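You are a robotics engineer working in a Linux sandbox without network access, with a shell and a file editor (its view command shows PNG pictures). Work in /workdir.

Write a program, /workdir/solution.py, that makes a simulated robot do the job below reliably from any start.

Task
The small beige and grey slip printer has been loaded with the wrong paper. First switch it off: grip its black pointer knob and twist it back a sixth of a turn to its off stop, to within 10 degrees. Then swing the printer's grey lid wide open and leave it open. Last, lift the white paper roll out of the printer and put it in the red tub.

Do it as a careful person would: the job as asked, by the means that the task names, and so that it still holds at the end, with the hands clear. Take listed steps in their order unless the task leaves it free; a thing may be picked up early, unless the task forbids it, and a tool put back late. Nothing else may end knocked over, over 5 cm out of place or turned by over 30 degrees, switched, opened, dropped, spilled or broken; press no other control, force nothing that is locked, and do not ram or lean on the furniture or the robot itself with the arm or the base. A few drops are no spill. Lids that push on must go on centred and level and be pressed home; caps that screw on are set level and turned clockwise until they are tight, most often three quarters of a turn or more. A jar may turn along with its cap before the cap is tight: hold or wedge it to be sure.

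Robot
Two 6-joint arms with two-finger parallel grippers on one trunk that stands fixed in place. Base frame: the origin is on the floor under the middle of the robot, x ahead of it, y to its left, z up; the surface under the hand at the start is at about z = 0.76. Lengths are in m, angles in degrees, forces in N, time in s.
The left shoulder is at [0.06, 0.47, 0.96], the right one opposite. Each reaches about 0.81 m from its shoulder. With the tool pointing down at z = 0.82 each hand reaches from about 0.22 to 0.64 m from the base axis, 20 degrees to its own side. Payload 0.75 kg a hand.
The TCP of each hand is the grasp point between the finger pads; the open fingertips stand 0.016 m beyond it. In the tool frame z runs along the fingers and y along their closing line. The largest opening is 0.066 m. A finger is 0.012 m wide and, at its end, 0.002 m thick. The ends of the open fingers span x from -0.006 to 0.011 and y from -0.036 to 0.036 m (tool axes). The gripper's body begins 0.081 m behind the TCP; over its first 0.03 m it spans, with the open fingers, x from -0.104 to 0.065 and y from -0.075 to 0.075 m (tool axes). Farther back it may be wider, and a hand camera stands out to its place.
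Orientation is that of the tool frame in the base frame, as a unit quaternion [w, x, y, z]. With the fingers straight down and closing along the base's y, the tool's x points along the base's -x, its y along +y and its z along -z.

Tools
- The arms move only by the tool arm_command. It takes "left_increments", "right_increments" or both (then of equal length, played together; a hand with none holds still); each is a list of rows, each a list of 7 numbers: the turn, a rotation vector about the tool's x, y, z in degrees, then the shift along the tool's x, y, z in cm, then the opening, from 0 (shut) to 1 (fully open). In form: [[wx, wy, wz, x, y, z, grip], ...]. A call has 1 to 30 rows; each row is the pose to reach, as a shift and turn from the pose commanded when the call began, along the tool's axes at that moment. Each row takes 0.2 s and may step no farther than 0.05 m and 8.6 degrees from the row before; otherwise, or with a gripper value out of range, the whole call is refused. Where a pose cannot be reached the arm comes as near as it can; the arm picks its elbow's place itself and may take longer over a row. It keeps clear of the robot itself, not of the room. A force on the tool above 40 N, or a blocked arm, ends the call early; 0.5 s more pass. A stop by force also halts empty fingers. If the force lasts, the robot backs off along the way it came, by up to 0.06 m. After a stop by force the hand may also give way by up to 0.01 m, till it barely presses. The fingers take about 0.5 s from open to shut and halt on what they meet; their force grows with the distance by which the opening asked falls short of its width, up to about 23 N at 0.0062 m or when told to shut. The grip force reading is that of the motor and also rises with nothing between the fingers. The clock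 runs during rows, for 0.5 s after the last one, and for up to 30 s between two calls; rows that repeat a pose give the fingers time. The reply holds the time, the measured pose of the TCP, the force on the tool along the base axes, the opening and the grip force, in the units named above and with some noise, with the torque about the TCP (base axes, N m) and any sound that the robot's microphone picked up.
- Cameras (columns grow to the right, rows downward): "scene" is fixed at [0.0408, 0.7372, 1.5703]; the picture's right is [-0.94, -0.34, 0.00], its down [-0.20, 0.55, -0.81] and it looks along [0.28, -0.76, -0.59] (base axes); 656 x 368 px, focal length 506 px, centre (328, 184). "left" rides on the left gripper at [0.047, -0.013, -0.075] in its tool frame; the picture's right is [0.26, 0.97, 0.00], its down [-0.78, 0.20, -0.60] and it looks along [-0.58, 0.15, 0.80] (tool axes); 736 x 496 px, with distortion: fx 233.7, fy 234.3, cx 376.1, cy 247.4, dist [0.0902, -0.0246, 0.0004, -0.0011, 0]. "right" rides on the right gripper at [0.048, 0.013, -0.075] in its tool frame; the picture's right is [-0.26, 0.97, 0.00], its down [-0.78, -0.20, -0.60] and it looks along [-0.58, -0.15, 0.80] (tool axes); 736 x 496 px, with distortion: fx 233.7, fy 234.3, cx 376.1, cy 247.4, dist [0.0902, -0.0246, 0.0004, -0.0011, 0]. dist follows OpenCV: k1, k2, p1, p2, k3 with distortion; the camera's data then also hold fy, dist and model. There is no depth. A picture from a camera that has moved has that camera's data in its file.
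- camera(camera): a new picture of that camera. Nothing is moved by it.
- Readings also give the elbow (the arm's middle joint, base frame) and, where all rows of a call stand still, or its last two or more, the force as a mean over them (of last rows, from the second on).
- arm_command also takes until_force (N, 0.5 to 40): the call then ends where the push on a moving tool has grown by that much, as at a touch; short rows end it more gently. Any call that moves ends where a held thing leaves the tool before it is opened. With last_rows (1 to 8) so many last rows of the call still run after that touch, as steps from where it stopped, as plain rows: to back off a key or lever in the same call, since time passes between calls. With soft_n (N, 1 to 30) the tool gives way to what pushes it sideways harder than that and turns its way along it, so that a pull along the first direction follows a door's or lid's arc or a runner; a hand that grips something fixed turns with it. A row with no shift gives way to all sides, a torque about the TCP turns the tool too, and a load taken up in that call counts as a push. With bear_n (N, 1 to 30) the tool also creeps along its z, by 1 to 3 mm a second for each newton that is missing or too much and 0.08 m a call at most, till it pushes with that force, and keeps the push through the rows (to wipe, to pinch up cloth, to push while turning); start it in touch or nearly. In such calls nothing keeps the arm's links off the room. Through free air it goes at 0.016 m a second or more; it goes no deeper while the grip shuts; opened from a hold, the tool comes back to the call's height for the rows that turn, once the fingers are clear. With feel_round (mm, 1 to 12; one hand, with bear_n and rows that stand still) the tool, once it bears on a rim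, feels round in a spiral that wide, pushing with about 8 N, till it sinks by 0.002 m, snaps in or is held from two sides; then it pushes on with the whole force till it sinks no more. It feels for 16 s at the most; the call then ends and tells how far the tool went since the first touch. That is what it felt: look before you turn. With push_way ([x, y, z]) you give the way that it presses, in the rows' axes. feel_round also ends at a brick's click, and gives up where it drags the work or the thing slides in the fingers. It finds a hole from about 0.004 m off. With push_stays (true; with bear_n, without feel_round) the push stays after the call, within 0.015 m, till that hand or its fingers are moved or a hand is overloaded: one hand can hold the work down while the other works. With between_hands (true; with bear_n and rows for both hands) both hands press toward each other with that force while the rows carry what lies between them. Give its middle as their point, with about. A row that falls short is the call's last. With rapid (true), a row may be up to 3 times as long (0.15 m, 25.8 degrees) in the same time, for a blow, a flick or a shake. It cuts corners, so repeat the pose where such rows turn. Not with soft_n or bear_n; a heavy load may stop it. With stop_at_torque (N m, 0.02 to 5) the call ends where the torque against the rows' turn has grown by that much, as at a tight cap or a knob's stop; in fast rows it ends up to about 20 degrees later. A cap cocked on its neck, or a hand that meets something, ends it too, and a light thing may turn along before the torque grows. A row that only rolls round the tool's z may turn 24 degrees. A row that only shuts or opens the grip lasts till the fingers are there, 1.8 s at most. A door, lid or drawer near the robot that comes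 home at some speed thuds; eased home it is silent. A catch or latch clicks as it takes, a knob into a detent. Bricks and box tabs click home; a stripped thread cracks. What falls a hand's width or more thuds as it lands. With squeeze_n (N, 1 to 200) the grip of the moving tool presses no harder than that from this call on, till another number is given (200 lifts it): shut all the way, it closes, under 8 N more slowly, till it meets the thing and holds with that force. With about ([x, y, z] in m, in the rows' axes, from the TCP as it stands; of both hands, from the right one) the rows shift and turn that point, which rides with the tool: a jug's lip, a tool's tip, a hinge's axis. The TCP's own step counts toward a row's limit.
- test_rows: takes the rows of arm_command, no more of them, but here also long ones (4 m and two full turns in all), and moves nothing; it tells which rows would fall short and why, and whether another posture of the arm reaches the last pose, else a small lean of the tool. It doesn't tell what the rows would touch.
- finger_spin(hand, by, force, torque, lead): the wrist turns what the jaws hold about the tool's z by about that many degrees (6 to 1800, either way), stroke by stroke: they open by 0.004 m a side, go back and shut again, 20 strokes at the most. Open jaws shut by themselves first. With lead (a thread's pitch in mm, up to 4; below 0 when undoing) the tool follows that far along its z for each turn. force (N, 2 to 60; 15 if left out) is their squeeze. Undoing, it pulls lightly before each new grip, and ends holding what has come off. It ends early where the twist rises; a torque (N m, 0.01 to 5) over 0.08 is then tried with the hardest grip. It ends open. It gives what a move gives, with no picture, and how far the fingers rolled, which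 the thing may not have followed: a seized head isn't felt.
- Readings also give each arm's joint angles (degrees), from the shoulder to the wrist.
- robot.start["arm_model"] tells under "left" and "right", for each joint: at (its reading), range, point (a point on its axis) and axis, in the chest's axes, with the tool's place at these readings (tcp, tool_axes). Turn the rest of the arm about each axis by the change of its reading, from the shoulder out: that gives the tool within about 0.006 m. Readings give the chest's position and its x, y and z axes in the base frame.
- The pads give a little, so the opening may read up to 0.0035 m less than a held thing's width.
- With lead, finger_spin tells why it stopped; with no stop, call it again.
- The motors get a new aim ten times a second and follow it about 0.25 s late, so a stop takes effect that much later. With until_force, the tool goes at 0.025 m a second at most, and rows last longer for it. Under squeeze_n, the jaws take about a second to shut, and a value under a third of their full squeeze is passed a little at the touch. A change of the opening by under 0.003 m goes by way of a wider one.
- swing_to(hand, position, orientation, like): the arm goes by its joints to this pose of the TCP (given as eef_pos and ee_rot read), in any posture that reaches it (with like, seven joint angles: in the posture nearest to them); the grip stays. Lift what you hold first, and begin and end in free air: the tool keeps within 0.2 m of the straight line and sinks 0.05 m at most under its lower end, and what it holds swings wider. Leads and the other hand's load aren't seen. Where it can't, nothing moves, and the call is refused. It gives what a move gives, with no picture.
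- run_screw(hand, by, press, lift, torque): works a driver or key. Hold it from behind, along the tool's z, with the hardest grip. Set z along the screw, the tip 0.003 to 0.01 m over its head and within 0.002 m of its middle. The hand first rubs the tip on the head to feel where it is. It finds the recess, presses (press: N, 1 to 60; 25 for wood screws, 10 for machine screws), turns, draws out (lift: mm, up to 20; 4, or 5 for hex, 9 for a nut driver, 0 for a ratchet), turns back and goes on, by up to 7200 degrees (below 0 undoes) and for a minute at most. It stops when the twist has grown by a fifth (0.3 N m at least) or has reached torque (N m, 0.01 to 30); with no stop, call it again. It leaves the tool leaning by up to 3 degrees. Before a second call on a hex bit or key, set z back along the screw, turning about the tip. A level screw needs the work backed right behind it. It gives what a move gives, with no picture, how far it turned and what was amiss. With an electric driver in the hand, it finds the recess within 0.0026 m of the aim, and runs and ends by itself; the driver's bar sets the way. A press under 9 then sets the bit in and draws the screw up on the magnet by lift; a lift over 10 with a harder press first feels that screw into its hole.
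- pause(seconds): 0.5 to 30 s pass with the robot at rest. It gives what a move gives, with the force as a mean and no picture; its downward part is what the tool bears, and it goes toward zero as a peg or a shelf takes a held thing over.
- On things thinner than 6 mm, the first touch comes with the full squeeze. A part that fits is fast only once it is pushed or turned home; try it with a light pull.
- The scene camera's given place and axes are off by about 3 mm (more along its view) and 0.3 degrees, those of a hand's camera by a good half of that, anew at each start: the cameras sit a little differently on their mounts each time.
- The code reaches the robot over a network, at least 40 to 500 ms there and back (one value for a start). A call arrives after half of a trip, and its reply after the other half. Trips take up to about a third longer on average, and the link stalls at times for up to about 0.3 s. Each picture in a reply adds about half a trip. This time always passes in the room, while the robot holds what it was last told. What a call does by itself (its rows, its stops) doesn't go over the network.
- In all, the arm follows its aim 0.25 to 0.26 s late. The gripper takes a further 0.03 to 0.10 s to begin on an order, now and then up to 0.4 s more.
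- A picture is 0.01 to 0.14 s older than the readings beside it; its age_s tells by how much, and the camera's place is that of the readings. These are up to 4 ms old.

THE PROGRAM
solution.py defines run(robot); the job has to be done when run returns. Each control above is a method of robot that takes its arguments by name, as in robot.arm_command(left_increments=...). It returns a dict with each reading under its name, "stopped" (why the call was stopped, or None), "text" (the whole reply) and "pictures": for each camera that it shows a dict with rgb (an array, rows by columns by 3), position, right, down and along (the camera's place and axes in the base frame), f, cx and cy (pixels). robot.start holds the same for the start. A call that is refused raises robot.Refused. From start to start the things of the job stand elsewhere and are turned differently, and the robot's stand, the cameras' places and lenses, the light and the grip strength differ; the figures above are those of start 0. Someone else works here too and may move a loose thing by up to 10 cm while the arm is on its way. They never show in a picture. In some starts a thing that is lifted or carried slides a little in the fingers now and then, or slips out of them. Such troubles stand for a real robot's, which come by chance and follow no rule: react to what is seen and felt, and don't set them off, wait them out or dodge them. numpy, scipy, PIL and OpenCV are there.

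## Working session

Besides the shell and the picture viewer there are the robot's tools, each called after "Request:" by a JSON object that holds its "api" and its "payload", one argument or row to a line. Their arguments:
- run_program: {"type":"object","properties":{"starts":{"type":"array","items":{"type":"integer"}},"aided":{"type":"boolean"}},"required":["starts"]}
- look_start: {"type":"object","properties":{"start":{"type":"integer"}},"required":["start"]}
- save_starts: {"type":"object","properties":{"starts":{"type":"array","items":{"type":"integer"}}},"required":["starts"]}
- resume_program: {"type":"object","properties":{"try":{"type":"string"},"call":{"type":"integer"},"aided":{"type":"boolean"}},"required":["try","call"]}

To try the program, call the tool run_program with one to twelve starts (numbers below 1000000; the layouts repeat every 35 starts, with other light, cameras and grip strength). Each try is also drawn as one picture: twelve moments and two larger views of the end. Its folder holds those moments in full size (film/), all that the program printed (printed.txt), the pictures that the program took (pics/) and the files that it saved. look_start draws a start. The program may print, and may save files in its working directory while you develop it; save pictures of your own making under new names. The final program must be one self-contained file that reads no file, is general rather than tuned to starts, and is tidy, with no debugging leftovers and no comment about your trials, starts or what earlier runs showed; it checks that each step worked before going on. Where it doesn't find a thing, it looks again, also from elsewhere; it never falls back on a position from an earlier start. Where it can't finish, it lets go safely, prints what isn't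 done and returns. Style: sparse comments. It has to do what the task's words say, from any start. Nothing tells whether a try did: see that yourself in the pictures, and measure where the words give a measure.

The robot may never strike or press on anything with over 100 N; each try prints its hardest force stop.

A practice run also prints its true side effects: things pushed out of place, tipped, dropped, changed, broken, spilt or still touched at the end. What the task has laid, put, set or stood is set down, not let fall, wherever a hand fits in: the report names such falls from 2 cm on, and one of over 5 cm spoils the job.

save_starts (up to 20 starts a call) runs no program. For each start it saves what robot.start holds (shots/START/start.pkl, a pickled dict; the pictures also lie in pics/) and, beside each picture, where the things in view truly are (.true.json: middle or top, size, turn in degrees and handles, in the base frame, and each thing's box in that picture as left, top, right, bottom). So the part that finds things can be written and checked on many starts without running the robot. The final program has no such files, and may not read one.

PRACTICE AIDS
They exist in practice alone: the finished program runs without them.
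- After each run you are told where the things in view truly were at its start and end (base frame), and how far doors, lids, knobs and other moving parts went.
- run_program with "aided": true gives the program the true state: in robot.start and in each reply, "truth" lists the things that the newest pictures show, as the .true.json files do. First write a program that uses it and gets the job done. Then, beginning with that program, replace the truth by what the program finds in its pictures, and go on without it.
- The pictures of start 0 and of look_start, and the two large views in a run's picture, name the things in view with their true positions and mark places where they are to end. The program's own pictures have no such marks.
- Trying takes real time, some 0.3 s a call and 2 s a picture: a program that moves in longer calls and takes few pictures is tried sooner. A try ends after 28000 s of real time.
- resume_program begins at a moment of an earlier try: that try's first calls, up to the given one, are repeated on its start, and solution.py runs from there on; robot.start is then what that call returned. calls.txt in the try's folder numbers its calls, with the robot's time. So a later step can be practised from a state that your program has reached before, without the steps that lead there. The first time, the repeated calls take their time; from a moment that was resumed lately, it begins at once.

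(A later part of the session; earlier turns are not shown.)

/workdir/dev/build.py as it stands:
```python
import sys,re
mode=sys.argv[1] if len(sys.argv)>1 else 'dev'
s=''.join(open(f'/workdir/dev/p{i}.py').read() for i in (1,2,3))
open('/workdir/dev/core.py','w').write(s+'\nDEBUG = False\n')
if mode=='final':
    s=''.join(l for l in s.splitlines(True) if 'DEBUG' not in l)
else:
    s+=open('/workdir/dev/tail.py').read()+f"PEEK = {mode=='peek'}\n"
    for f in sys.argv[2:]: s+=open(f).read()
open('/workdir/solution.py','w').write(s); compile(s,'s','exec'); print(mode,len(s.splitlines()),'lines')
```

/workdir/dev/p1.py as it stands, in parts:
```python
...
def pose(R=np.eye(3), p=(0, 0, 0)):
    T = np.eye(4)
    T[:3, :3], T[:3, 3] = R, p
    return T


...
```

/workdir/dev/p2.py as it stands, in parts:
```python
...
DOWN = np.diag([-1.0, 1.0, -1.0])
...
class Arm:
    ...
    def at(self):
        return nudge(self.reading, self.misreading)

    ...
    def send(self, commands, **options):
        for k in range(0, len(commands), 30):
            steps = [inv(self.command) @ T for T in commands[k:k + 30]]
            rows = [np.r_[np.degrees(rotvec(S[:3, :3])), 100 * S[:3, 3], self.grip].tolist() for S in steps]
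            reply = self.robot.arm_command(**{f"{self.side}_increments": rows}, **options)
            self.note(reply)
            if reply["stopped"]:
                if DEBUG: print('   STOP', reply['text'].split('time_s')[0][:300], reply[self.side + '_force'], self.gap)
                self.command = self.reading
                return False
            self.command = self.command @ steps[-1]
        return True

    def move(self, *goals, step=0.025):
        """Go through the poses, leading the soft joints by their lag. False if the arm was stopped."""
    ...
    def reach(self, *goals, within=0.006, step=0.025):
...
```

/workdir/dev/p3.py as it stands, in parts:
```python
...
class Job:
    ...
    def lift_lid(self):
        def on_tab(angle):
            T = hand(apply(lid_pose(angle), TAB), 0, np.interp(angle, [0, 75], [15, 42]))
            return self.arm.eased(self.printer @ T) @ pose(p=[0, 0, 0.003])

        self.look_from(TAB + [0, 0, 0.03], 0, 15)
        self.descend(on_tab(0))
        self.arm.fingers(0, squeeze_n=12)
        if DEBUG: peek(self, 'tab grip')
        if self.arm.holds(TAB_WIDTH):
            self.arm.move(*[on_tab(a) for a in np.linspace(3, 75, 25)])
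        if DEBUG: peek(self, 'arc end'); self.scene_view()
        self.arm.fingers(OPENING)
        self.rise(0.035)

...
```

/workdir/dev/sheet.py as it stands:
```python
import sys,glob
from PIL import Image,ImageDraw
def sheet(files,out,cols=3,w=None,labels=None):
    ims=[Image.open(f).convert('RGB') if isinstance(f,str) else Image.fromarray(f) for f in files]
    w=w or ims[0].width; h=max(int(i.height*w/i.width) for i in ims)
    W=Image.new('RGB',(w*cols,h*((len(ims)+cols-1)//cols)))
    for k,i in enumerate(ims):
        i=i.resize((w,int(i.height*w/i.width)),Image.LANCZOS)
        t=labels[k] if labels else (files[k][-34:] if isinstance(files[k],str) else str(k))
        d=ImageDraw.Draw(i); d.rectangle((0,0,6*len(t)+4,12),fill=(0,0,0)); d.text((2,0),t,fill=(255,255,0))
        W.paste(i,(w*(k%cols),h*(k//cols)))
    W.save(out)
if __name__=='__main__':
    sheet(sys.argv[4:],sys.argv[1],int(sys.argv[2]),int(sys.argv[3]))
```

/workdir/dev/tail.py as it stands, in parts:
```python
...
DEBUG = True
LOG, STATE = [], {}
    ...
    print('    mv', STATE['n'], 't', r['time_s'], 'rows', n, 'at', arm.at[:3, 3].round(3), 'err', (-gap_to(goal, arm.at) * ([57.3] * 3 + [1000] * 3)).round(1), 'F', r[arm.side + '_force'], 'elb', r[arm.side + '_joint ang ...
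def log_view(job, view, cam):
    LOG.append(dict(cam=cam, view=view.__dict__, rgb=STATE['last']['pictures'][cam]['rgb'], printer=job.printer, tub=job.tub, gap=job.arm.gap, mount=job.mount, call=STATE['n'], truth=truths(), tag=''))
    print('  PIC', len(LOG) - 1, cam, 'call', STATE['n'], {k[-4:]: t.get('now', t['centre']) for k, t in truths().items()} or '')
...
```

```bash
cd /workdir; cut -c1-170 runs/007_start4/trace.txt | sed 's/  */ /g'; cat > dev/ls.py <<'E'
import sys,pickle; sys.path.insert(0,'/workdir/dev')
from sheet import sheet
L=pickle.load(open(sys.argv[1]+'/log.pkl','rb'))
ks=[int(k) for k in sys.argv[4:]] or range(len(L))
sheet([L[k]['rgb'] for k in ks],'/workdir/dev/v.png',int(sys.argv[2]),int(sys.argv[3]),[f"{k%len(L)} {L[k].get('tag','')}" for k in ks])
E
python dev/ls.py runs/007_start4 4 490 5 7 8 9 10 11 13 15 16 17 18 19 20 21 23 24
```

```text
 mv 1 t 1.2 rows 18 at [0.263 0.048 1.144] err [ -0. -0.1 -0.1 3.1 -351.5 -6.4] F [-6.1, 15.7, -9.7] elb 17.7 gap 0.0659 0.1
 mv 3 t 4.1 rows 36 at [0.263 0.082 1.131] err [ 1.3 0.6 -0. 2.6 -317.9 -19.4] F [12.6, -24.8, 15.6] elb 46.6 gap 0.0659 0.1
 mv 5 t 7.3 rows 32 at [0.262 0.048 1.125] err [ 1.1 0.5 -0. 2. -351.6 -24.8] F [13.6, -30.5, 17.5] elb 31.5 gap 0.0659 0.0
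 mv 7 t 10.4 rows 36 at [0.262 0.073 1.127] err [ 0.7 0.3 0.1 1.9 -327.3 -23. ] F [12.1, -26.1, 15.6] elb 45.4 gap 0.0659 0.0
 mv 9 t 13.3 rows 33 at [0.263 0.051 1.124] err [ 0.5 0.2 0.1 3. -348.9 -25.5] F [13.0, -27.7, 16.8] elb 35.5 gap 0.0659 0.0
 PIC 0 scene call 10 {'itch': 60.0, ' lid': -0.0, 'roll': [0.43, -0.1, 0.806], ' tub': [0.29, -0.317, 0.785]}
 printer 0.76 0 1.0 True
 mv 11 t 17.1 rows 12 at [ 0.317 -0.102 0.989] err [-0. -0.2 0.1 -0.7 -0. -0.5] F [-8.2, -11.8, -2.9] elb 81.8 gap 0.0658 0.0
 PIC 1 right call 12 {'itch': 60.0, ' lid': -0.0, 'roll': [0.43, -0.1, 0.806], 'nter': [0.373, -0.1, 0.803], ' tub': [0.29, -0.317, 0.785]}
 printer 0.84 0 0.92 True
 bay 254.0 [141. 138.]
 REG 1 0.95 172 [ 0.7 -1.9 0.7 3.6 8.6 -2.3] tip [-29.9 -6.7 133. ]
 mv 13 t 19.1 rows 4 at [ 0.341 -0.083 0.92 ] err [-0.1 -0.2 0. 0.9 -1.6 0.9] F [-10.4, -12.6, -0.5] elb 79.6 gap 0.0658 0.1
 PIC 2 right call 14 {'itch': 60.0, ' lid': -0.0, 'roll': [0.43, -0.1, 0.806], 'nter': [0.373, -0.1, 0.803], ' tub': [0.29, -0.317, 0.785]}
 bay 255.0 [142. 141.]
 REG 1 0.98 175 [-0. 1. -0.1 1.2 -0.2 0.2] tip [-11.2 18.6 60.5]
 ridge 153.0
KNOB -59.5
 mv 15 t 22.6 rows 12 at [ 0.349 -0.073 0.899] err [-0.1 -0.1 0.3 0.7 1.6 0.3] F [-9.6, -13.4, -0.5] elb 76.1 gap 0.0658 0.1
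 PIC 3 right call 16 {'itch': 60.0, ' lid': -0.0, 'roll': [0.43, -0.1, 0.806], 'nter': [0.373, -0.1, 0.803], ' tub': [0.29, -0.317, 0.785]}
 bay 237.0 [106. 39.]
 REG 1 0.95 152 [ 0. 0.5 -0. -0.1 0.5 -0.2] tip [ 0.4 31.1 40.5]
 mv 18 t 25.5 rows 3 at [ 0.348 -0.075 0.877] err [-0.1 -0.5 0. -0.2 -0.8 1. ] F [1.8, 2.6, 5.3] elb 78.7 gap 0.0301 0.1
 mv 19 t 27.0 rows 3 at [ 0.348 -0.076 0.868] err [-0.2 0.4 -0.2 -0.1 -1.4 -0.4] F [-0.9, -0.3, 4.7] elb 78.7 gap 0.0301 0.1
 mv 20 t 28.0 rows 1 at [ 0.349 -0.075 0.867] err [ 0. 0.2 -0.1 0.5 -0.5 -1.4] F [4.7, 5.0, 2.0] elb 78.8 gap 0.0301 0.1
 STOP [2.7, 4.7, 6.6] 0.0079
PEEK knob grip gap 0.0078
 PIC 4 right call 23 {'itch': 59.4, ' lid': -0.0, 'roll': [0.43, -0.1, 0.806], 'nter': [0.373, -0.1, 0.803], ' tub': [0.29, -0.317, 0.785]}
 bay 254.0 [104. 111.]
 REG 5 0.89 72 [-0.2 0.1 0.2 0.1 0.5 0.3] tip [-0.3 29.7 9.2]
 HEARD click call 24
 mv 24 t 35.0 rows 15 at [ 0.35 -0.072 0.868] err [-0.2 0.3 -0.9 -0.1 -0.1 0.2] F [-6.2, -8.9, 1.8] elb 77.3 gap 0.0088 15.2
PEEK knob turned gap 0.0088
 PIC 5 right call 25 {'itch': -0.0, ' lid': -0.0, 'roll': [0.43, -0.1, 0.806], 'nter': [0.373, -0.1, 0.803], ' tub': [0.29, -0.317, 0.785]}
 bay 57.0 [31. 58.]
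 REG 5 0.9 84 [-0. -0.4 -0.1 -0.1 0. 0.3] tip [-0.1 29.9 8.9]
 mv 27 t 38.0 rows 3 at [ 0.351 -0.07 0.904] err [-0.1 -0. 0. -0.3 -0.6 -1.7] F [0.9, -0.1, -9.1] elb 74.1 gap 0.0299 0.0
 mv 29 t 40.5 rows 2 at [ 0.338 -0.081 0.918] err [-0.1 -0.1 0. -1.2 0.5 -1.3] F [10.5, 14.9, -2.8] elb 78.1 gap 0.0658 0.0
 PIC 6 right call 30 {'itch': -0.0, ' lid': -0.0, 'roll': [0.43, -0.1, 0.806], 'nter': [0.373, -0.1, 0.803], ' tub': [0.29, -0.317, 0.785]}
 bay 255.0 [149. 150.]
 REG 1 0.96 174 [ 0.1 -0.3 -0.1 0.1 -0. 0.7] tip [-11. 20.6 57.9]
 ridge 173.0
KNOB 0.0
 mv 31 t 42.4 rows 4 at [ 0.396 -0.102 0.909] err [ 0.2 0.1 -0.1 1. 0.1 1.3] F [9.5, 13.8, -0.5] elb 84.3 gap 0.0658 0.0
 PIC 7 right call 32 {'itch': -0.0, ' lid': -0.0, 'roll': [0.43, -0.1, 0.806], 'nter': [0.373, -0.1, 0.803], ' tub': [0.29, -0.317, 0.785]}
 bay 195.0 [75. 75.]
 REG 1 1.0 111 [-0.1 -0. 0.3 -0.5 0. 0.1] tip [51.5 -0.3 49.2]
 mv 33 t 44.3 rows 4 at [ 0.397 -0.102 0.886] err [ 0.2 -0.4 -0. 1.3 0. 3.5] F [2.0, 1.8, 5.8] elb 86.3 gap 0.0658 0.2
 mv 34 t 45.7 rows 3 at [ 0.396 -0.102 0.875] err [ 0.2 -0. -0.1 -0.2 -0.2 0.8] F [2.2, 0.9, 5.2] elb 87.1 gap 0.0658 0.0
PEEK tab grip gap 0.0401
 PIC 8 right call 36 {'itch': 0.0, ' lid': -0.0, 'roll': [0.43, -0.1, 0.806], 'nter': [0.373, -0.1, 0.803], ' tub': [0.29, -0.317, 0.785]}
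 bay 170.0 [15. 50.]
 REG 1 1.0 97 [-0.2 -0.1 -0.1 -0. 0.3 -0. ] tip [49.8 -0.2 13.8]
 mv 37 t 54.5 rows 25 at [ 0.494 -0.103 0.935] err [ 0.2 -0.1 0.1 -0.6 -0.6 5.1] F [-8.0, -8.9, 3.1] elb 83.2 gap 0.0401 12.5
PEEK arc end gap 0.0401
 PIC 9 right call 38 {'itch': 0.0, ' lid': 73.8, 'roll': [0.43, -0.101, 0.806], 'nter': [0.373, -0.1, 0.803], ' tub': [0.29, -0.317, 0.785]}
 PIC 10 scene call 39 {'itch': 0.0, ' lid': 73.9, 'roll': [0.43, -0.101, 0.806], 'nter': [0.373, -0.1, 0.803], ' tub': [0.29, -0.317, 0.785]}
 mv 41 t 57.6 rows 3 at [ 0.494 -0.103 0.965] err [-0.4 0.3 0.2 -1.2 -0.2 -4.1] F [-0.6, -0.2, -8.6] elb 80.3 gap 0.0659 0.1
 mv 42 t 59.9 rows 7 at [ 0.379 -0.099 0.954] err [ 1. -0.9 0.1 1.8 2.6 4.4] F [7.6, 8.8, -3.2] elb 78.2 gap 0.0659 0.0
 PIC 11 right call 43 {'itch': 0.0, ' lid': 100.0, 'roll': [0.43, -0.101, 0.806], 'nter': [0.373, -0.1, 0.803], ' tub': [0.29, -0.317, 0.785]}
 bay 238.0 [251. 245.]
 REG 5 0.82 144 [ 0.4 -1.4 -0.3 0.6 -1.2 -0.1] tip [33.7 4.9 93.7]
 bay 238.0 [252. 244.]
 lid [0.62 0.42 0.6 0.49 0.33 0.38 0.44 0.49 0.53 0.53 0.6 0.72 0.7 0.74 0.85 0.87 0.9 ] 0.9008858063641716
LID 104.0
 PIC 12 scene call 44 {'itch': 0.0, ' lid': 100.0, 'roll': [0.43, -0.101, 0.806], 'nter': [0.373, -0.1, 0.803], ' tub': [0.29, -0.317, 0.785]}
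 tub 0.23 [ 9. 10.5 0. ]
 mv 45 t 63.5 rows 11 at [ 0.255 -0.312 0.958] err [ 1.1 -0.8 -0.3 -0.4 1.3 0.6] F [8.9, 9.0, 0.3] elb 129.8 gap 0.0659 0.0
 PIC 13 right call 46 {'itch': 0.0, ' lid': 100.0, 'roll': [0.43, -0.101, 0.806], ' tub': [0.29, -0.317, 0.785], 'nter': [0.373, -0.1, 0.803]}
 tub 0.87 [1.5 0. 0. ]
TUB [ 0.287 -0.321] 18.0
 mv 47 t 66.7 rows 10 at [ 0.377 -0.101 0.933] err [ 0.7 -0.4 -0.1 0. 0.7 3.3] F [-9.1, -12.9, -2.4] elb 83.0 gap 0.0659 0.1
 PIC 14 right call 48 {'itch': 0.0, ' lid': 100.0, 'roll': [0.43, -0.101, 0.806], 'nter': [0.373, -0.1, 0.803], ' tub': [0.29, -0.317, 0.785]}
 bay 237.0 [255. 248.]
 REG 5 0.83 140 [ 0.1 -1.2 0.1 0.5 0.5 -0.7] tip [31.1 0.5 73.4]
 mv 49 t 68.4 rows 3 at [ 0.422 -0.1 0.88 ] err [ 0.3 0. 0.4 -1.2 2. 3.3] F [0.6, 2.4, 5.8] elb 87.9 gap 0.0659 0.0
 PIC 15 right call 50 {'itch': 0.0, ' lid': 100.0, 'roll': [0.43, -0.101, 0.806], 'nter': [0.373, -0.1, 0.803], ' tub': [0.29, -0.317, 0.785]}
 bay 235.0 [229. 195.]
 REG 5 0.89 87 [-0.1 0.5 0. 0.8 1.8 3.4] tip [77.8 0.2 18.6]
ROLL 0.6785714285714286 [ 80.4 -1. -36.9]
 mv 51 t 69.7 rows 1 at [ 0.424 -0.104 0.86 ] err [-0.1 0. -0.2 0.4 -1.3 -1.9] F [-5.6, -5.9, 3.6] elb 87.9 gap 0.0659 0.1
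 mv 52 t 70.7 rows 1 at [ 0.425 -0.104 0.862] err [ 0. 0.1 -0.3 1. -0.7 0.1] F [-6.9, -8.9, -3.3] elb 87.5 gap 0.0659 0.0
 mv 53 t 71.8 rows 1 at [ 0.425 -0.103 0.863] err [-0.1 -0.1 0.1 0.5 0.4 0.5] F [0.6, 0.3, -2.2] elb 87.5 gap 0.0659 0.0
PEEK over roll gap 0.0659
 PIC 16 right call 54 {'itch': 0.0, ' lid': 100.0, 'roll': [0.43, -0.101, 0.806], 'nter': [0.373, -0.1, 0.803], ' tub': [0.29, -0.317, 0.785]}
 bay 227.0 [213. 192.]
 REG 5 0.87 82 [-0.1 0.2 -0.1 0.5 0.2 0.2] tip [80.5 -0.7 3.6]
 mv 55 t 73.3 rows 2 at [ 0.427 -0.102 0.849] err [-0. -0.2 0.1 1.2 0.7 2.2] F [-1.3, 1.1, 4.4] elb 87.7 gap 0.0659 0.1
 mv 56 t 74.8 rows 3 at [ 0.426 -0.104 0.84 ] err [ 0.1 -0.1 -0.1 -0.1 -0.4 1.1] F [2.3, 2.5, 5.9] elb 88.6 gap 0.0659 0.0
PEEK at roll gap 0.0659
 PIC 17 right call 57 {'itch': 0.0, ' lid': 100.0, 'roll': [0.43, -0.101, 0.806], 'nter': [0.373, -0.1, 0.803], ' tub': [0.29, -0.317, 0.785]}
 bay 221.0 [45. 41.]
 REG 5 0.57 79 [-0.1 0.2 0. 1.9 -1. -1.1] tip [ 80.6 -0.5 -17.5]
PEEK roll grip gap 0.0575
 PIC 18 right call 59 {'itch': 0.0, ' lid': 100.0, 'roll': [0.43, -0.101, 0.806], 'nter': [0.373, -0.1, 0.803], ' tub': [0.29, -0.317, 0.785]}
 bay 222.0 [46. 41.]
 REG 5 0.58 76 [-0. 0.1 0.1 1.7 -1. -1.2] tip [ 80.6 -0.6 -17.6]
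 PIC 19 scene call 60 {'itch': 0.0, ' lid': 100.0, 'roll': [0.43, -0.101, 0.806], 'nter': [0.373, -0.1, 0.803], ' tub': [0.29, -0.317, 0.785]}
 mv 61 t 79.6 rows 10 at [ 0.424 -0.103 0.93 ] err [ 0. 0.6 -0. -1.5 0.2 -4.9] F [0.0, 0.5, -10.4] elb 81.9 gap 0.0575 30.6
PEEK lifted gap 0.0575
 PIC 20 right call 62 {'itch': 0.0, ' lid': 100.0, 'roll': [0.428, -0.101, 0.896], 'nter': [0.373, -0.1, 0.803], ' tub': [0.29, -0.317, 0.785]}
 bay 173.0 [186. 220.]
 REG 5 0.59 79 [-0.1 0. -0.1 -1. -0.2 1.4] tip [81.6 -1. 69.7]
 mv 63 t 82.9 rows 11 at [ 0.292 -0.32 0.934] err [ 1.2 -0.7 -0.2 0. 1.2 2.5] F [9.4, 7.7, -3.1] elb 133.8 gap 0.0575 31.0
PEEK over tub gap 0.0575
 PIC 21 right call 64 {'itch': 0.0, ' lid': 100.0, 'roll': [0.289, -0.316, 0.899], ' tub': [0.29, -0.317, 0.785], 'nter': [0.373, -0.1, 0.803]}
 PIC 22 scene call 65 {'itch': 0.0, ' lid': 100.0, 'roll': [0.289, -0.316, 0.899], ' tub': [0.29, -0.317, 0.785], 'nter': [0.373, -0.1, 0.803]}
 mv 66 t 86.5 rows 12 at [ 0.293 -0.32 0.841] err [ 0.5 -0.2 0.1 0.5 1.6 1.8] F [0.9, 1.5, 5.0] elb 142.0 gap 0.0575 31.7
 mv 67 t 88.0 rows 3 at [ 0.293 -0.321 0.832] err [-0. -0.2 -0.4 0.4 0.3 0.1] F [0.8, 0.4, 8.3] elb 142.5 gap 0.0575 31.1
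PEEK in tub gap 0.0575
 PIC 23 right call 68 {'itch': 0.0, ' lid': 100.0, 'roll': [0.289, -0.318, 0.797], ' tub': [0.29, -0.317, 0.785], 'nter': [0.373, -0.1, 0.803]}
 mv 70 t 92.7 rows 9 at [ 0.294 -0.321 0.953] err [ 0.8 -0.1 0.4 0.9 0.2 0.7] F [1.0, 1.6, -9.3] elb 130.9 gap 0.0659 0.0
PEEK end gap 0.0659
 PIC 24 right call 71 {'itch': 0.0, ' lid': 100.0, 'roll': [0.294, -0.318, 0.797], ' tub': [0.29, -0.317, 0.785], 'nter': [0.373, -0.1, 0.803]}
```

View /workdir/dev/v.png

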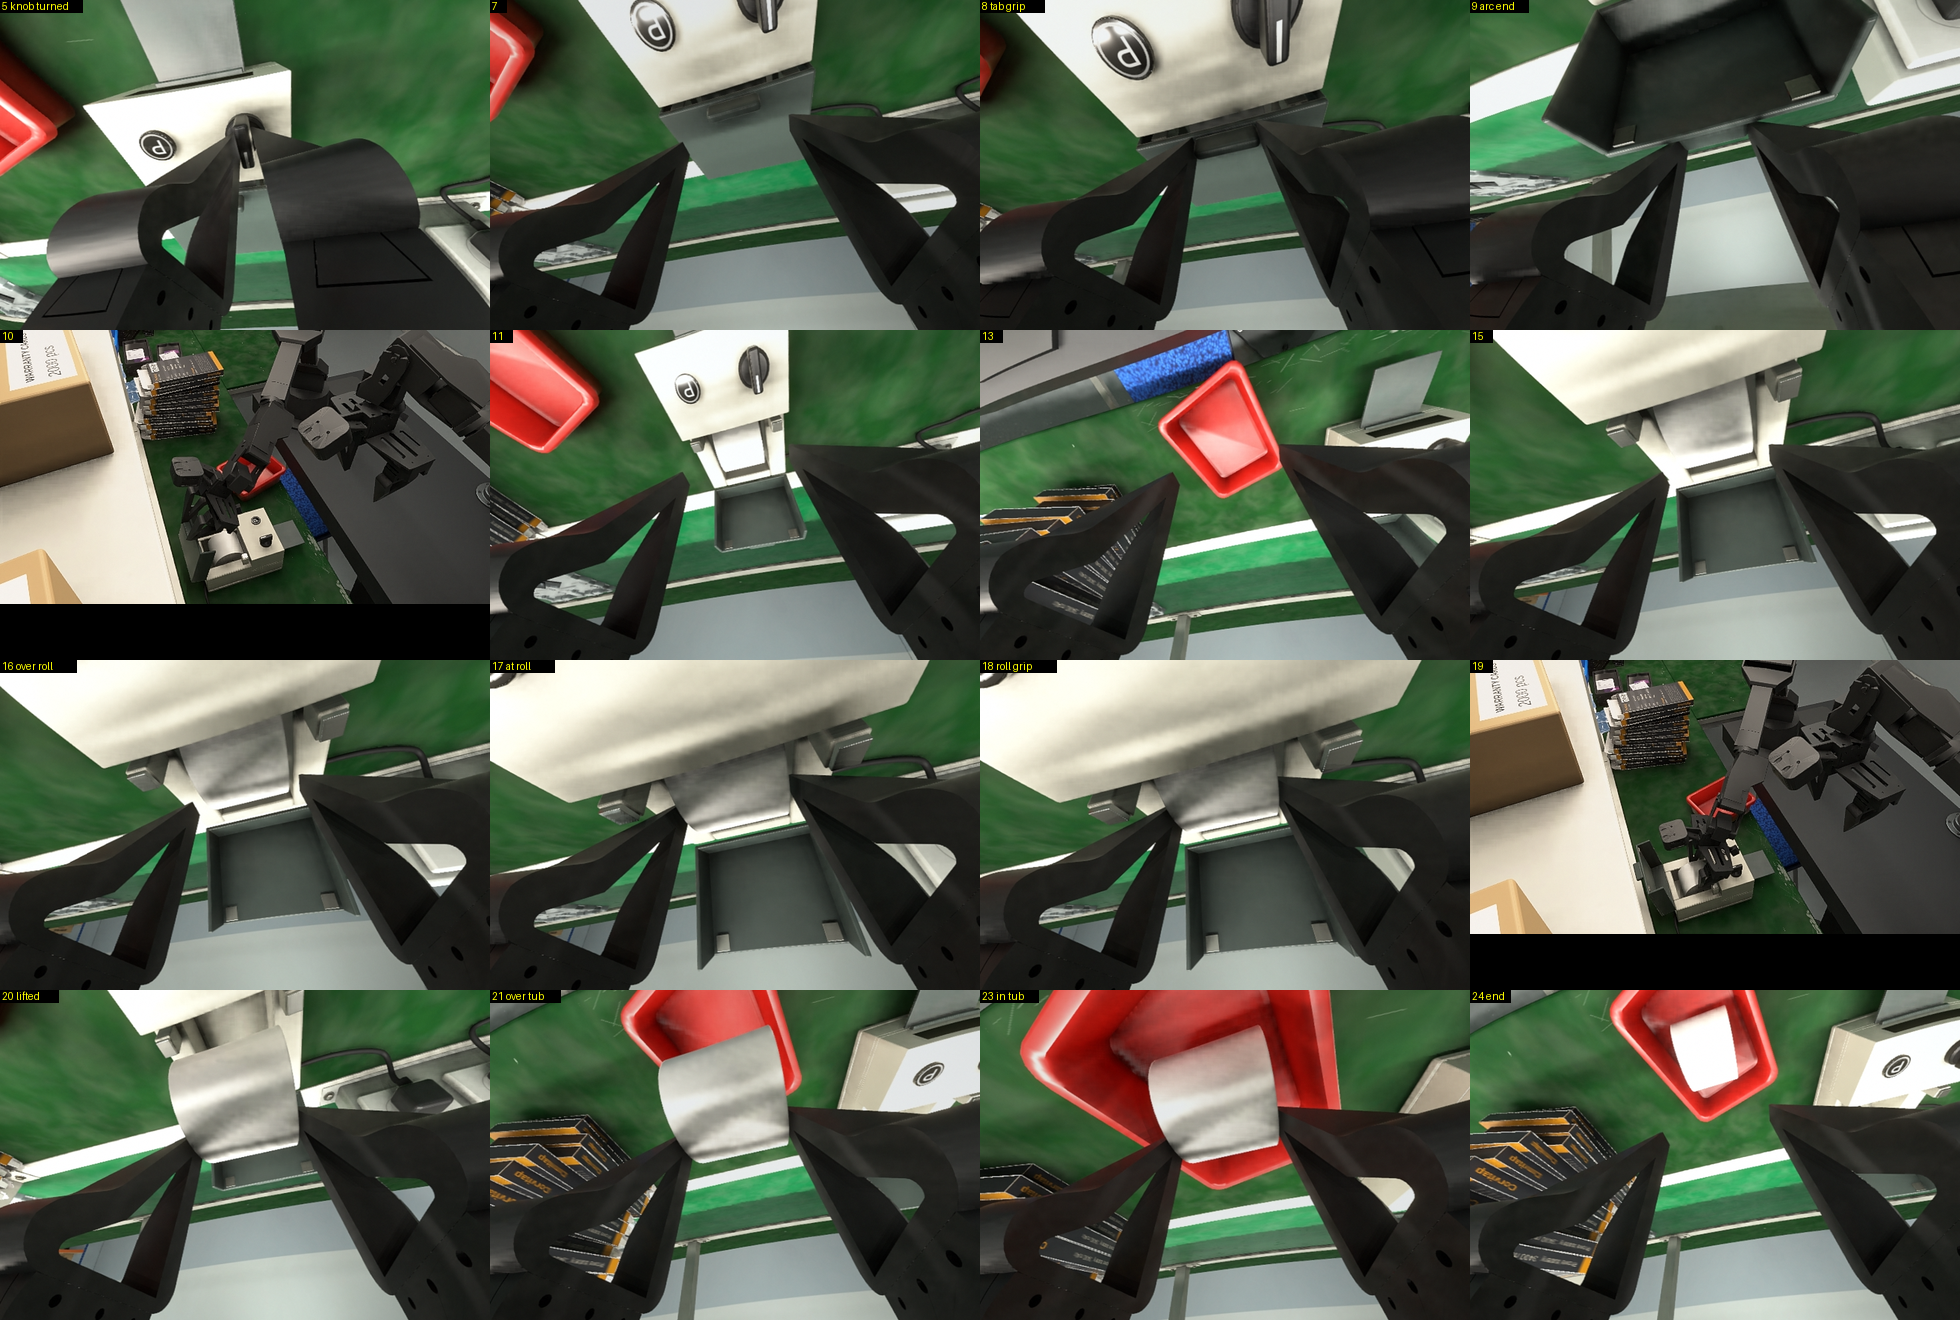

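```bash
cd /workdir; head -c 1500 runs/007_start4/calls.txt; ls runs/007_start4; cat > dev/x1.py <<'E'
def _run(robot):
    left = Arm(robot, "left")
    x, y, z = left.at[:3, 3]
    left.move(pose(DOWN, [0.26, y, 1.15]), pose(DOWN, [0.26, 0.4, 1.15]))
    print({k: v for k, v in STATE['last'].items() if not k.startswith(('right','chest','truth'))})
    left.command = left.reading
    left.send([left.reading] * 2)
    print(STATE['last']['text'][:400])
E
python dev/build.py dev dev/x1.py
```

```text
1 1.2 s arm_command
2 2.1 s arm_command
3 4.1 s arm_command
4 6.0 s arm_command
5 7.3 s arm_command
6 8.3 s arm_command
7 10.4 s arm_command
8 11.8 s arm_command
9 13.3 s arm_command
10 13.4 s camera
11 17.1 s arm_command
12 17.2 s camera
13 19.1 s arm_command
14 19.3 s camera
15 22.6 s arm_command
16 22.7 s camera
17 24.1 s arm_command
18 25.5 s arm_command
19 27.0 s arm_command
20 28.0 s arm_command
21 29.4 s arm_command
22 30.4 s arm_command
23 30.6 s camera
24 35.0 s arm_command
25 35.2 s camera
26 36.6 s arm_command
27 38.0 s arm_command
28 39.3 s arm_command
29 40.5 s arm_command
30 40.7 s camera
31 42.4 s arm_command
32 42.5 s camera
33 44.3 s arm_command
34 45.7 s arm_command
35 48.4 s arm_command
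36 48.5 s camera
37 54.5 s arm_command
38 54.6 s camera
39 54.8 s camera
40 56.1 s arm_command
41 57.6 s arm_command
42 59.9 s arm_command
43 60.0 s camera
44 60.3 s camera
45 63.5 s arm_command
46 63.7 s camera
47 66.7 s arm_command
48 66.8 s camera
49 68.4 s arm_command
50 68.5 s camera
51 69.7 s arm_command
52 70.7 s arm_command
53 71.8 s arm_command
54 72.0 s camera
55 73.3 s arm_command
56 74.8 s arm_command
57 74.9 s camera
58 76.3 s arm_command
59 76.4 s camera
60 76.7 s camera
61 79.6 s arm_command
62 79.7 s camera
63 82.9 s arm_command
64 83.0 s camera
65 83.2 s camera
66 86.5 s arm_command
67 88.0 s arm_command
68 88.1 s camera
69 90.1 s arm_command
70 92.7 s arm_command
71 92.8 s camera
calls.txt
film
film.png
log.pkl
pics
printed.txt
solution.py
trace.txt
dev 661 lines
```

Request:
{"api": "run_program", "payload": {
  "starts": [4],
  "aided": true
}}

```text
start 4: the program ran to its end; ended at 2 s after 2 calls; force stops 0; side effects: none; picture: runs/008_start4/film.png
truly, at the start (base frame, m): printer power switch middle [0.35, -0.07, 0.851], turned to 60.0 degrees (shut 0.0, open 60.0); printer lid middle [0.446, -0.1, 0.845], turned to -0.0 degrees (shut 0.0, open 100.0); paper roll middle [0.43, -0.1, 0.806], turned -90.0 degrees; rejects tub top [0.29, -0.317, 0.763], turned -72.0 degrees; dust flap middle [0.485, -0.568, 0.955], turned to 89.3 degrees (shut 0.0, open 150.0); print key middle [0.35, -0.13, 0.844], slid to -0.0 (shut 0.0, open 0.002); dust flap middle [0.496, -0.57, 0.935], turned to 77.0 degrees (shut 0.0, open 150.0); battery carton middle [0.377, -0.622, 0.954], turned -90.0 degrees; battery carton middle [0.39, -0.625, 0.934], turned -88.0 degrees; slip printer middle [0.373, -0.1, 0.803], turned -90.0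 degrees; rejects tub middle [0.29, -0.317, 0.785], turned -72.0 degrees; carton lid middle [0.486, -0.621, 0.946], turned to 81.9 degrees (shut 0.0, open 175.0); slip printer plug middle [0.543, 0.085, 0.845], turned -90.0 degrees; tuck tongue middle [0.501, -0.621, 0.95], turned to 75.4 degrees (shut -20.0, open 90.0); battery carton middle [0.385, -0.641, 0.913], turned -90.0 degrees; dust flap middle [0.502, -0.59, 0.894], turned to 83.3 degrees (shut 0.0, open 150.0)
truly, at the end (base frame, m): printer power switch middle [0.35, -0.07, 0.851], turned to 60.0 degrees (shut 0.0, open 60.0); printer lid middle [0.446, -0.1, 0.845], turned to -0.0 degrees (shut 0.0, open 100.0); paper roll middle [0.43, -0.1, 0.806], turned -90.0 degrees; rejects tub top [0.29, -0.317, 0.763], turned -72.0 degrees; dust flap middle [0.485, -0.568, 0.955], turned to 89.3 degrees (shut 0.0, open 150.0); dust flap middle [0.496, -0.57, 0.935], turned to 77.0 degrees (shut 0.0, open 150.0); battery carton middle [0.377, -0.622, 0.954], turned -90.0 degrees; battery carton middle [0.39, -0.625, 0.934], turned -88.0 degrees; rejects tub middle [0.29, -0.317, 0.785], turned -72.0 degrees; carton lid middle [0.486, -0.621, 0.946], turned to 81.9 degrees (shut 0.0, open 175.0); print key middle [0.35, -0.13, 0.844], slid to -0.0 (shut 0.0, open 0.002); tuck tongue middle [0.501, -0.621, 0.95], turned to 75.4 degrees (shut -20.0, open 90.0); battery carton middle [0.385, -0.641, 0.913], turned -90.0 degrees; dust flap middle [0.502, -0.59, 0.894], turned to 83.3 degrees (shut 0.0, open 150.0); battery carton middle [0.388, -0.629, 0.893], turned -97.0 degrees; carton lid middle [0.499, -0.621, 0.925], turned to 84.3 degrees (shut 0.0, open 175.0)
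truly, parts that move: printer power switch turns from 0 (shut) to 60 (open) degrees: 60 at the start, 60 to 60 on the way, 60 at the end; printer lid turns from 0 (shut) to 100 (open) degrees: -0 at the start, -0 to -0 on the way, -0 at the end; dust flap turns from 0 (shut) to 150 (open) degrees: 89.3 at the start, 89.3 to 89.3 on the way, 89.3 at the end; print key slides from 0 (shut) to 2 (open) mm: -0 at the start, -0 to -0 on the way, -0 at the end; dust flap turns from 0 (shut) to 150 (open) degrees: 77 at the start, 77 to 77 on the way, 77 at the end; carton lid turns from 0 (shut) to 175 (open) degrees: 81.9 at the start, 81.9 to 81.9 on the way, 81.9 at the end; tuck tongue turns from -20 (shut) to 90 (open) degrees: 75.4 at the start, 75.4 to 75.4 on the way, 75.4 at the end; dust flap turns from 0 (shut) to 150 (open) degrees: 83.3 at the start, 83.3 to 83.3 on the way, 83.3 at the end
{'stopped': None, 'text': "time_s: 1.2\nleft_eef_pos: [0.2631, 0.0485, 1.1436]\nleft_ee_rot: [0.001, 0.001, 1.0, 0.0]\nleft_force: [-6.1, 15.7, -9.7]\nleft_torque: [-0.28, -0.04, -0.09]\nleft_finger_gap: 0.0659\nleft_finger_force: 0.1\nleft_joint angles: [64.3, 36.2, 0.0, 17.7, -0.1, 126.1, 64.1]\nleft_elbow: [0.1603, 0.2655, 1.1677]\nleft hand out of reach, approached as far as the arm can: row 3 (row 3: joint 5 at its end (1 is at the shoulder); short by 0.009 m and 0.0 degrees)\nright_eef_pos
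```

```bash
cd /workdir; cat runs/008_start4/trace.txt
```

```text
    mv 1 t 1.2 rows 18 at [0.263 0.048 1.144] err [  -0.    -0.1   -0.1    3.1 -351.5   -6.4] F [-6.1, 15.7, -9.7] elb 17.7 gap 0.0659 0.1
{'stopped': None, 'text': "time_s: 1.2\nleft_eef_pos: [0.2631, 0.0485, 1.1436]\nleft_ee_rot: [0.001, 0.001, 1.0, 0.0]\nleft_force: [-6.1, 15.7, -9.7]\nleft_torque: [-0.28, -0.04, -0.09]\nleft_finger_gap: 0.0659\nleft_finger_force: 0.1\nleft_joint angles: [64.3, 36.2, 0.0, 17.7, -0.1, 126.1, 64.1]\nleft_elbow: [0.1603, 0.2655, 1.1677]\nleft hand out of reach, approached as far as the arm can: row 3 (row 3: joint 5 at its end (1 is at the shoulder); short by 0.009 m and 0.0 degrees)\nright_eef_pos: [0.3596, -0.3449, 1.113]\nright_ee_rot: [-0.004, -0.001, 1.0, -0.003]\nright_force: [-2.3, -2.5, -2.8]\nright_torque: [0.14, -0.3, 0.05]\nright_finger_gap: 0.0658\nright_finger_force: 0.0\nright_joint angles: [22.7, -5.5, 0.0, 86.2, -0.1, 99.9, 22.6]\nright_elbow: [0.087, -0.4559, 1.2645]\nleft joints allow a turn about the tool's z of: [240.0, -110.0]\nchest position: [0.0, 0.0, 0.9599]\nchest axes: [[1.0, 0.0, 0.0], [0.0, 1.0, 0.0], [0.0, 0.0, 1.0]]", 'time_s': 1.2, 'left_eef_pos': [0.2631, 0.0485, 1.1436], 'left_ee_rot': [0.001, 0.001, 1.0, 0.0], 'left_force': [-6.1, 15.7, -9.7], 'left_torque': [-0.28, -0.04, -0.09], 'left_finger_gap': 0.0659, 'left_finger_force': 0.1, 'left_joint angles': [64.3, 36.2, 0.0, 17.7, -0.1, 126.1, 64.1], 'left_elbow': [0.1603, 0.2655, 1.1677], 'left hand out of reach, approached as far as the arm can': 'row 3 (row 3: joint 5 at its end (1 is at the shoulder); short by 0.009 m and 0.0 degrees)', "left joints allow a turn about the tool's z of": [240.0, -110.0], 'pictures': {}}
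time_s: 2.3
left_eef_pos: [0.2629, 0.0485, 1.1439]
left_ee_rot: [0.001, 0.001, 1.0, 0.0]
left_force: [-6.2, 14.4, -8.8]
left_mean force: [-6.31, 14.95, -9.31]
left_torque: [-0.33, -0.1, -0.09]
left_finger_gap: 0.0659
left_finger_force: 0.1
left_joint angles: [64.3, 36.3, 0.0, 17.6, -0.1, 126.1, 64.1]
left_elbow: [0.1603, 0.2655, 1.1677]
right_eef_pos: [0.3596, -0.3448, 1.1131]
right_ee_rot: [-0.00
```

```bash
cd /workdir; python - <<'E'
s=open('dev/p2.py').read()
s=s.replace('''            if reply["stopped"]:
                if DEBUG: print('   STOP', reply['text'].split('time_s')[0][:300], reply[self.side + '_force'], self.gap)
''','''            if reply["stopped"] or "out of reach" in reply["text"]:
                if DEBUG: log_stop(self, reply)
''')
open('dev/p2.py','w').write(s)
s=open('dev/p3.py').read()
s=s.replace('''        x, y, z = left.at[:3, 3]
        if y < 0.3:
            left.reach(pose(DOWN, [0.26, y, max(z, 1.15)]), pose(DOWN, [0.26, 0.4, max(z, 1.15)]))
''','''        if left.at[1, 3] < 0.3:
            left.reach(pose(DOWN, [0.26, 0.4, 1.15]), within=0.03)
''').replace("np.linspace(3, 75, 25)","np.linspace(3, 78, 26)").replace("[0, 75], [15, 42]","[0, 78], [15, 42]")
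open('dev/p3.py','w').write(s)
s=open('dev/tail.py').read()
s=s.replace("def log_view(","""def log_stop(arm, r):
    print('STOP' if arm.gap > .012 else ' stop', STATE['n'], [l[:150] for l in r['text'].split('\\n') if not l.startswith(('left_', 'right_', 'chest', 'time_s')) and 'allow a turn' not in l], r[arm.side + '_force'], arm.gap)
def log_view(""")
open('dev/tail.py','w').write(s)
E
python dev/build.py peek
```

```text
peek 654 lines
```

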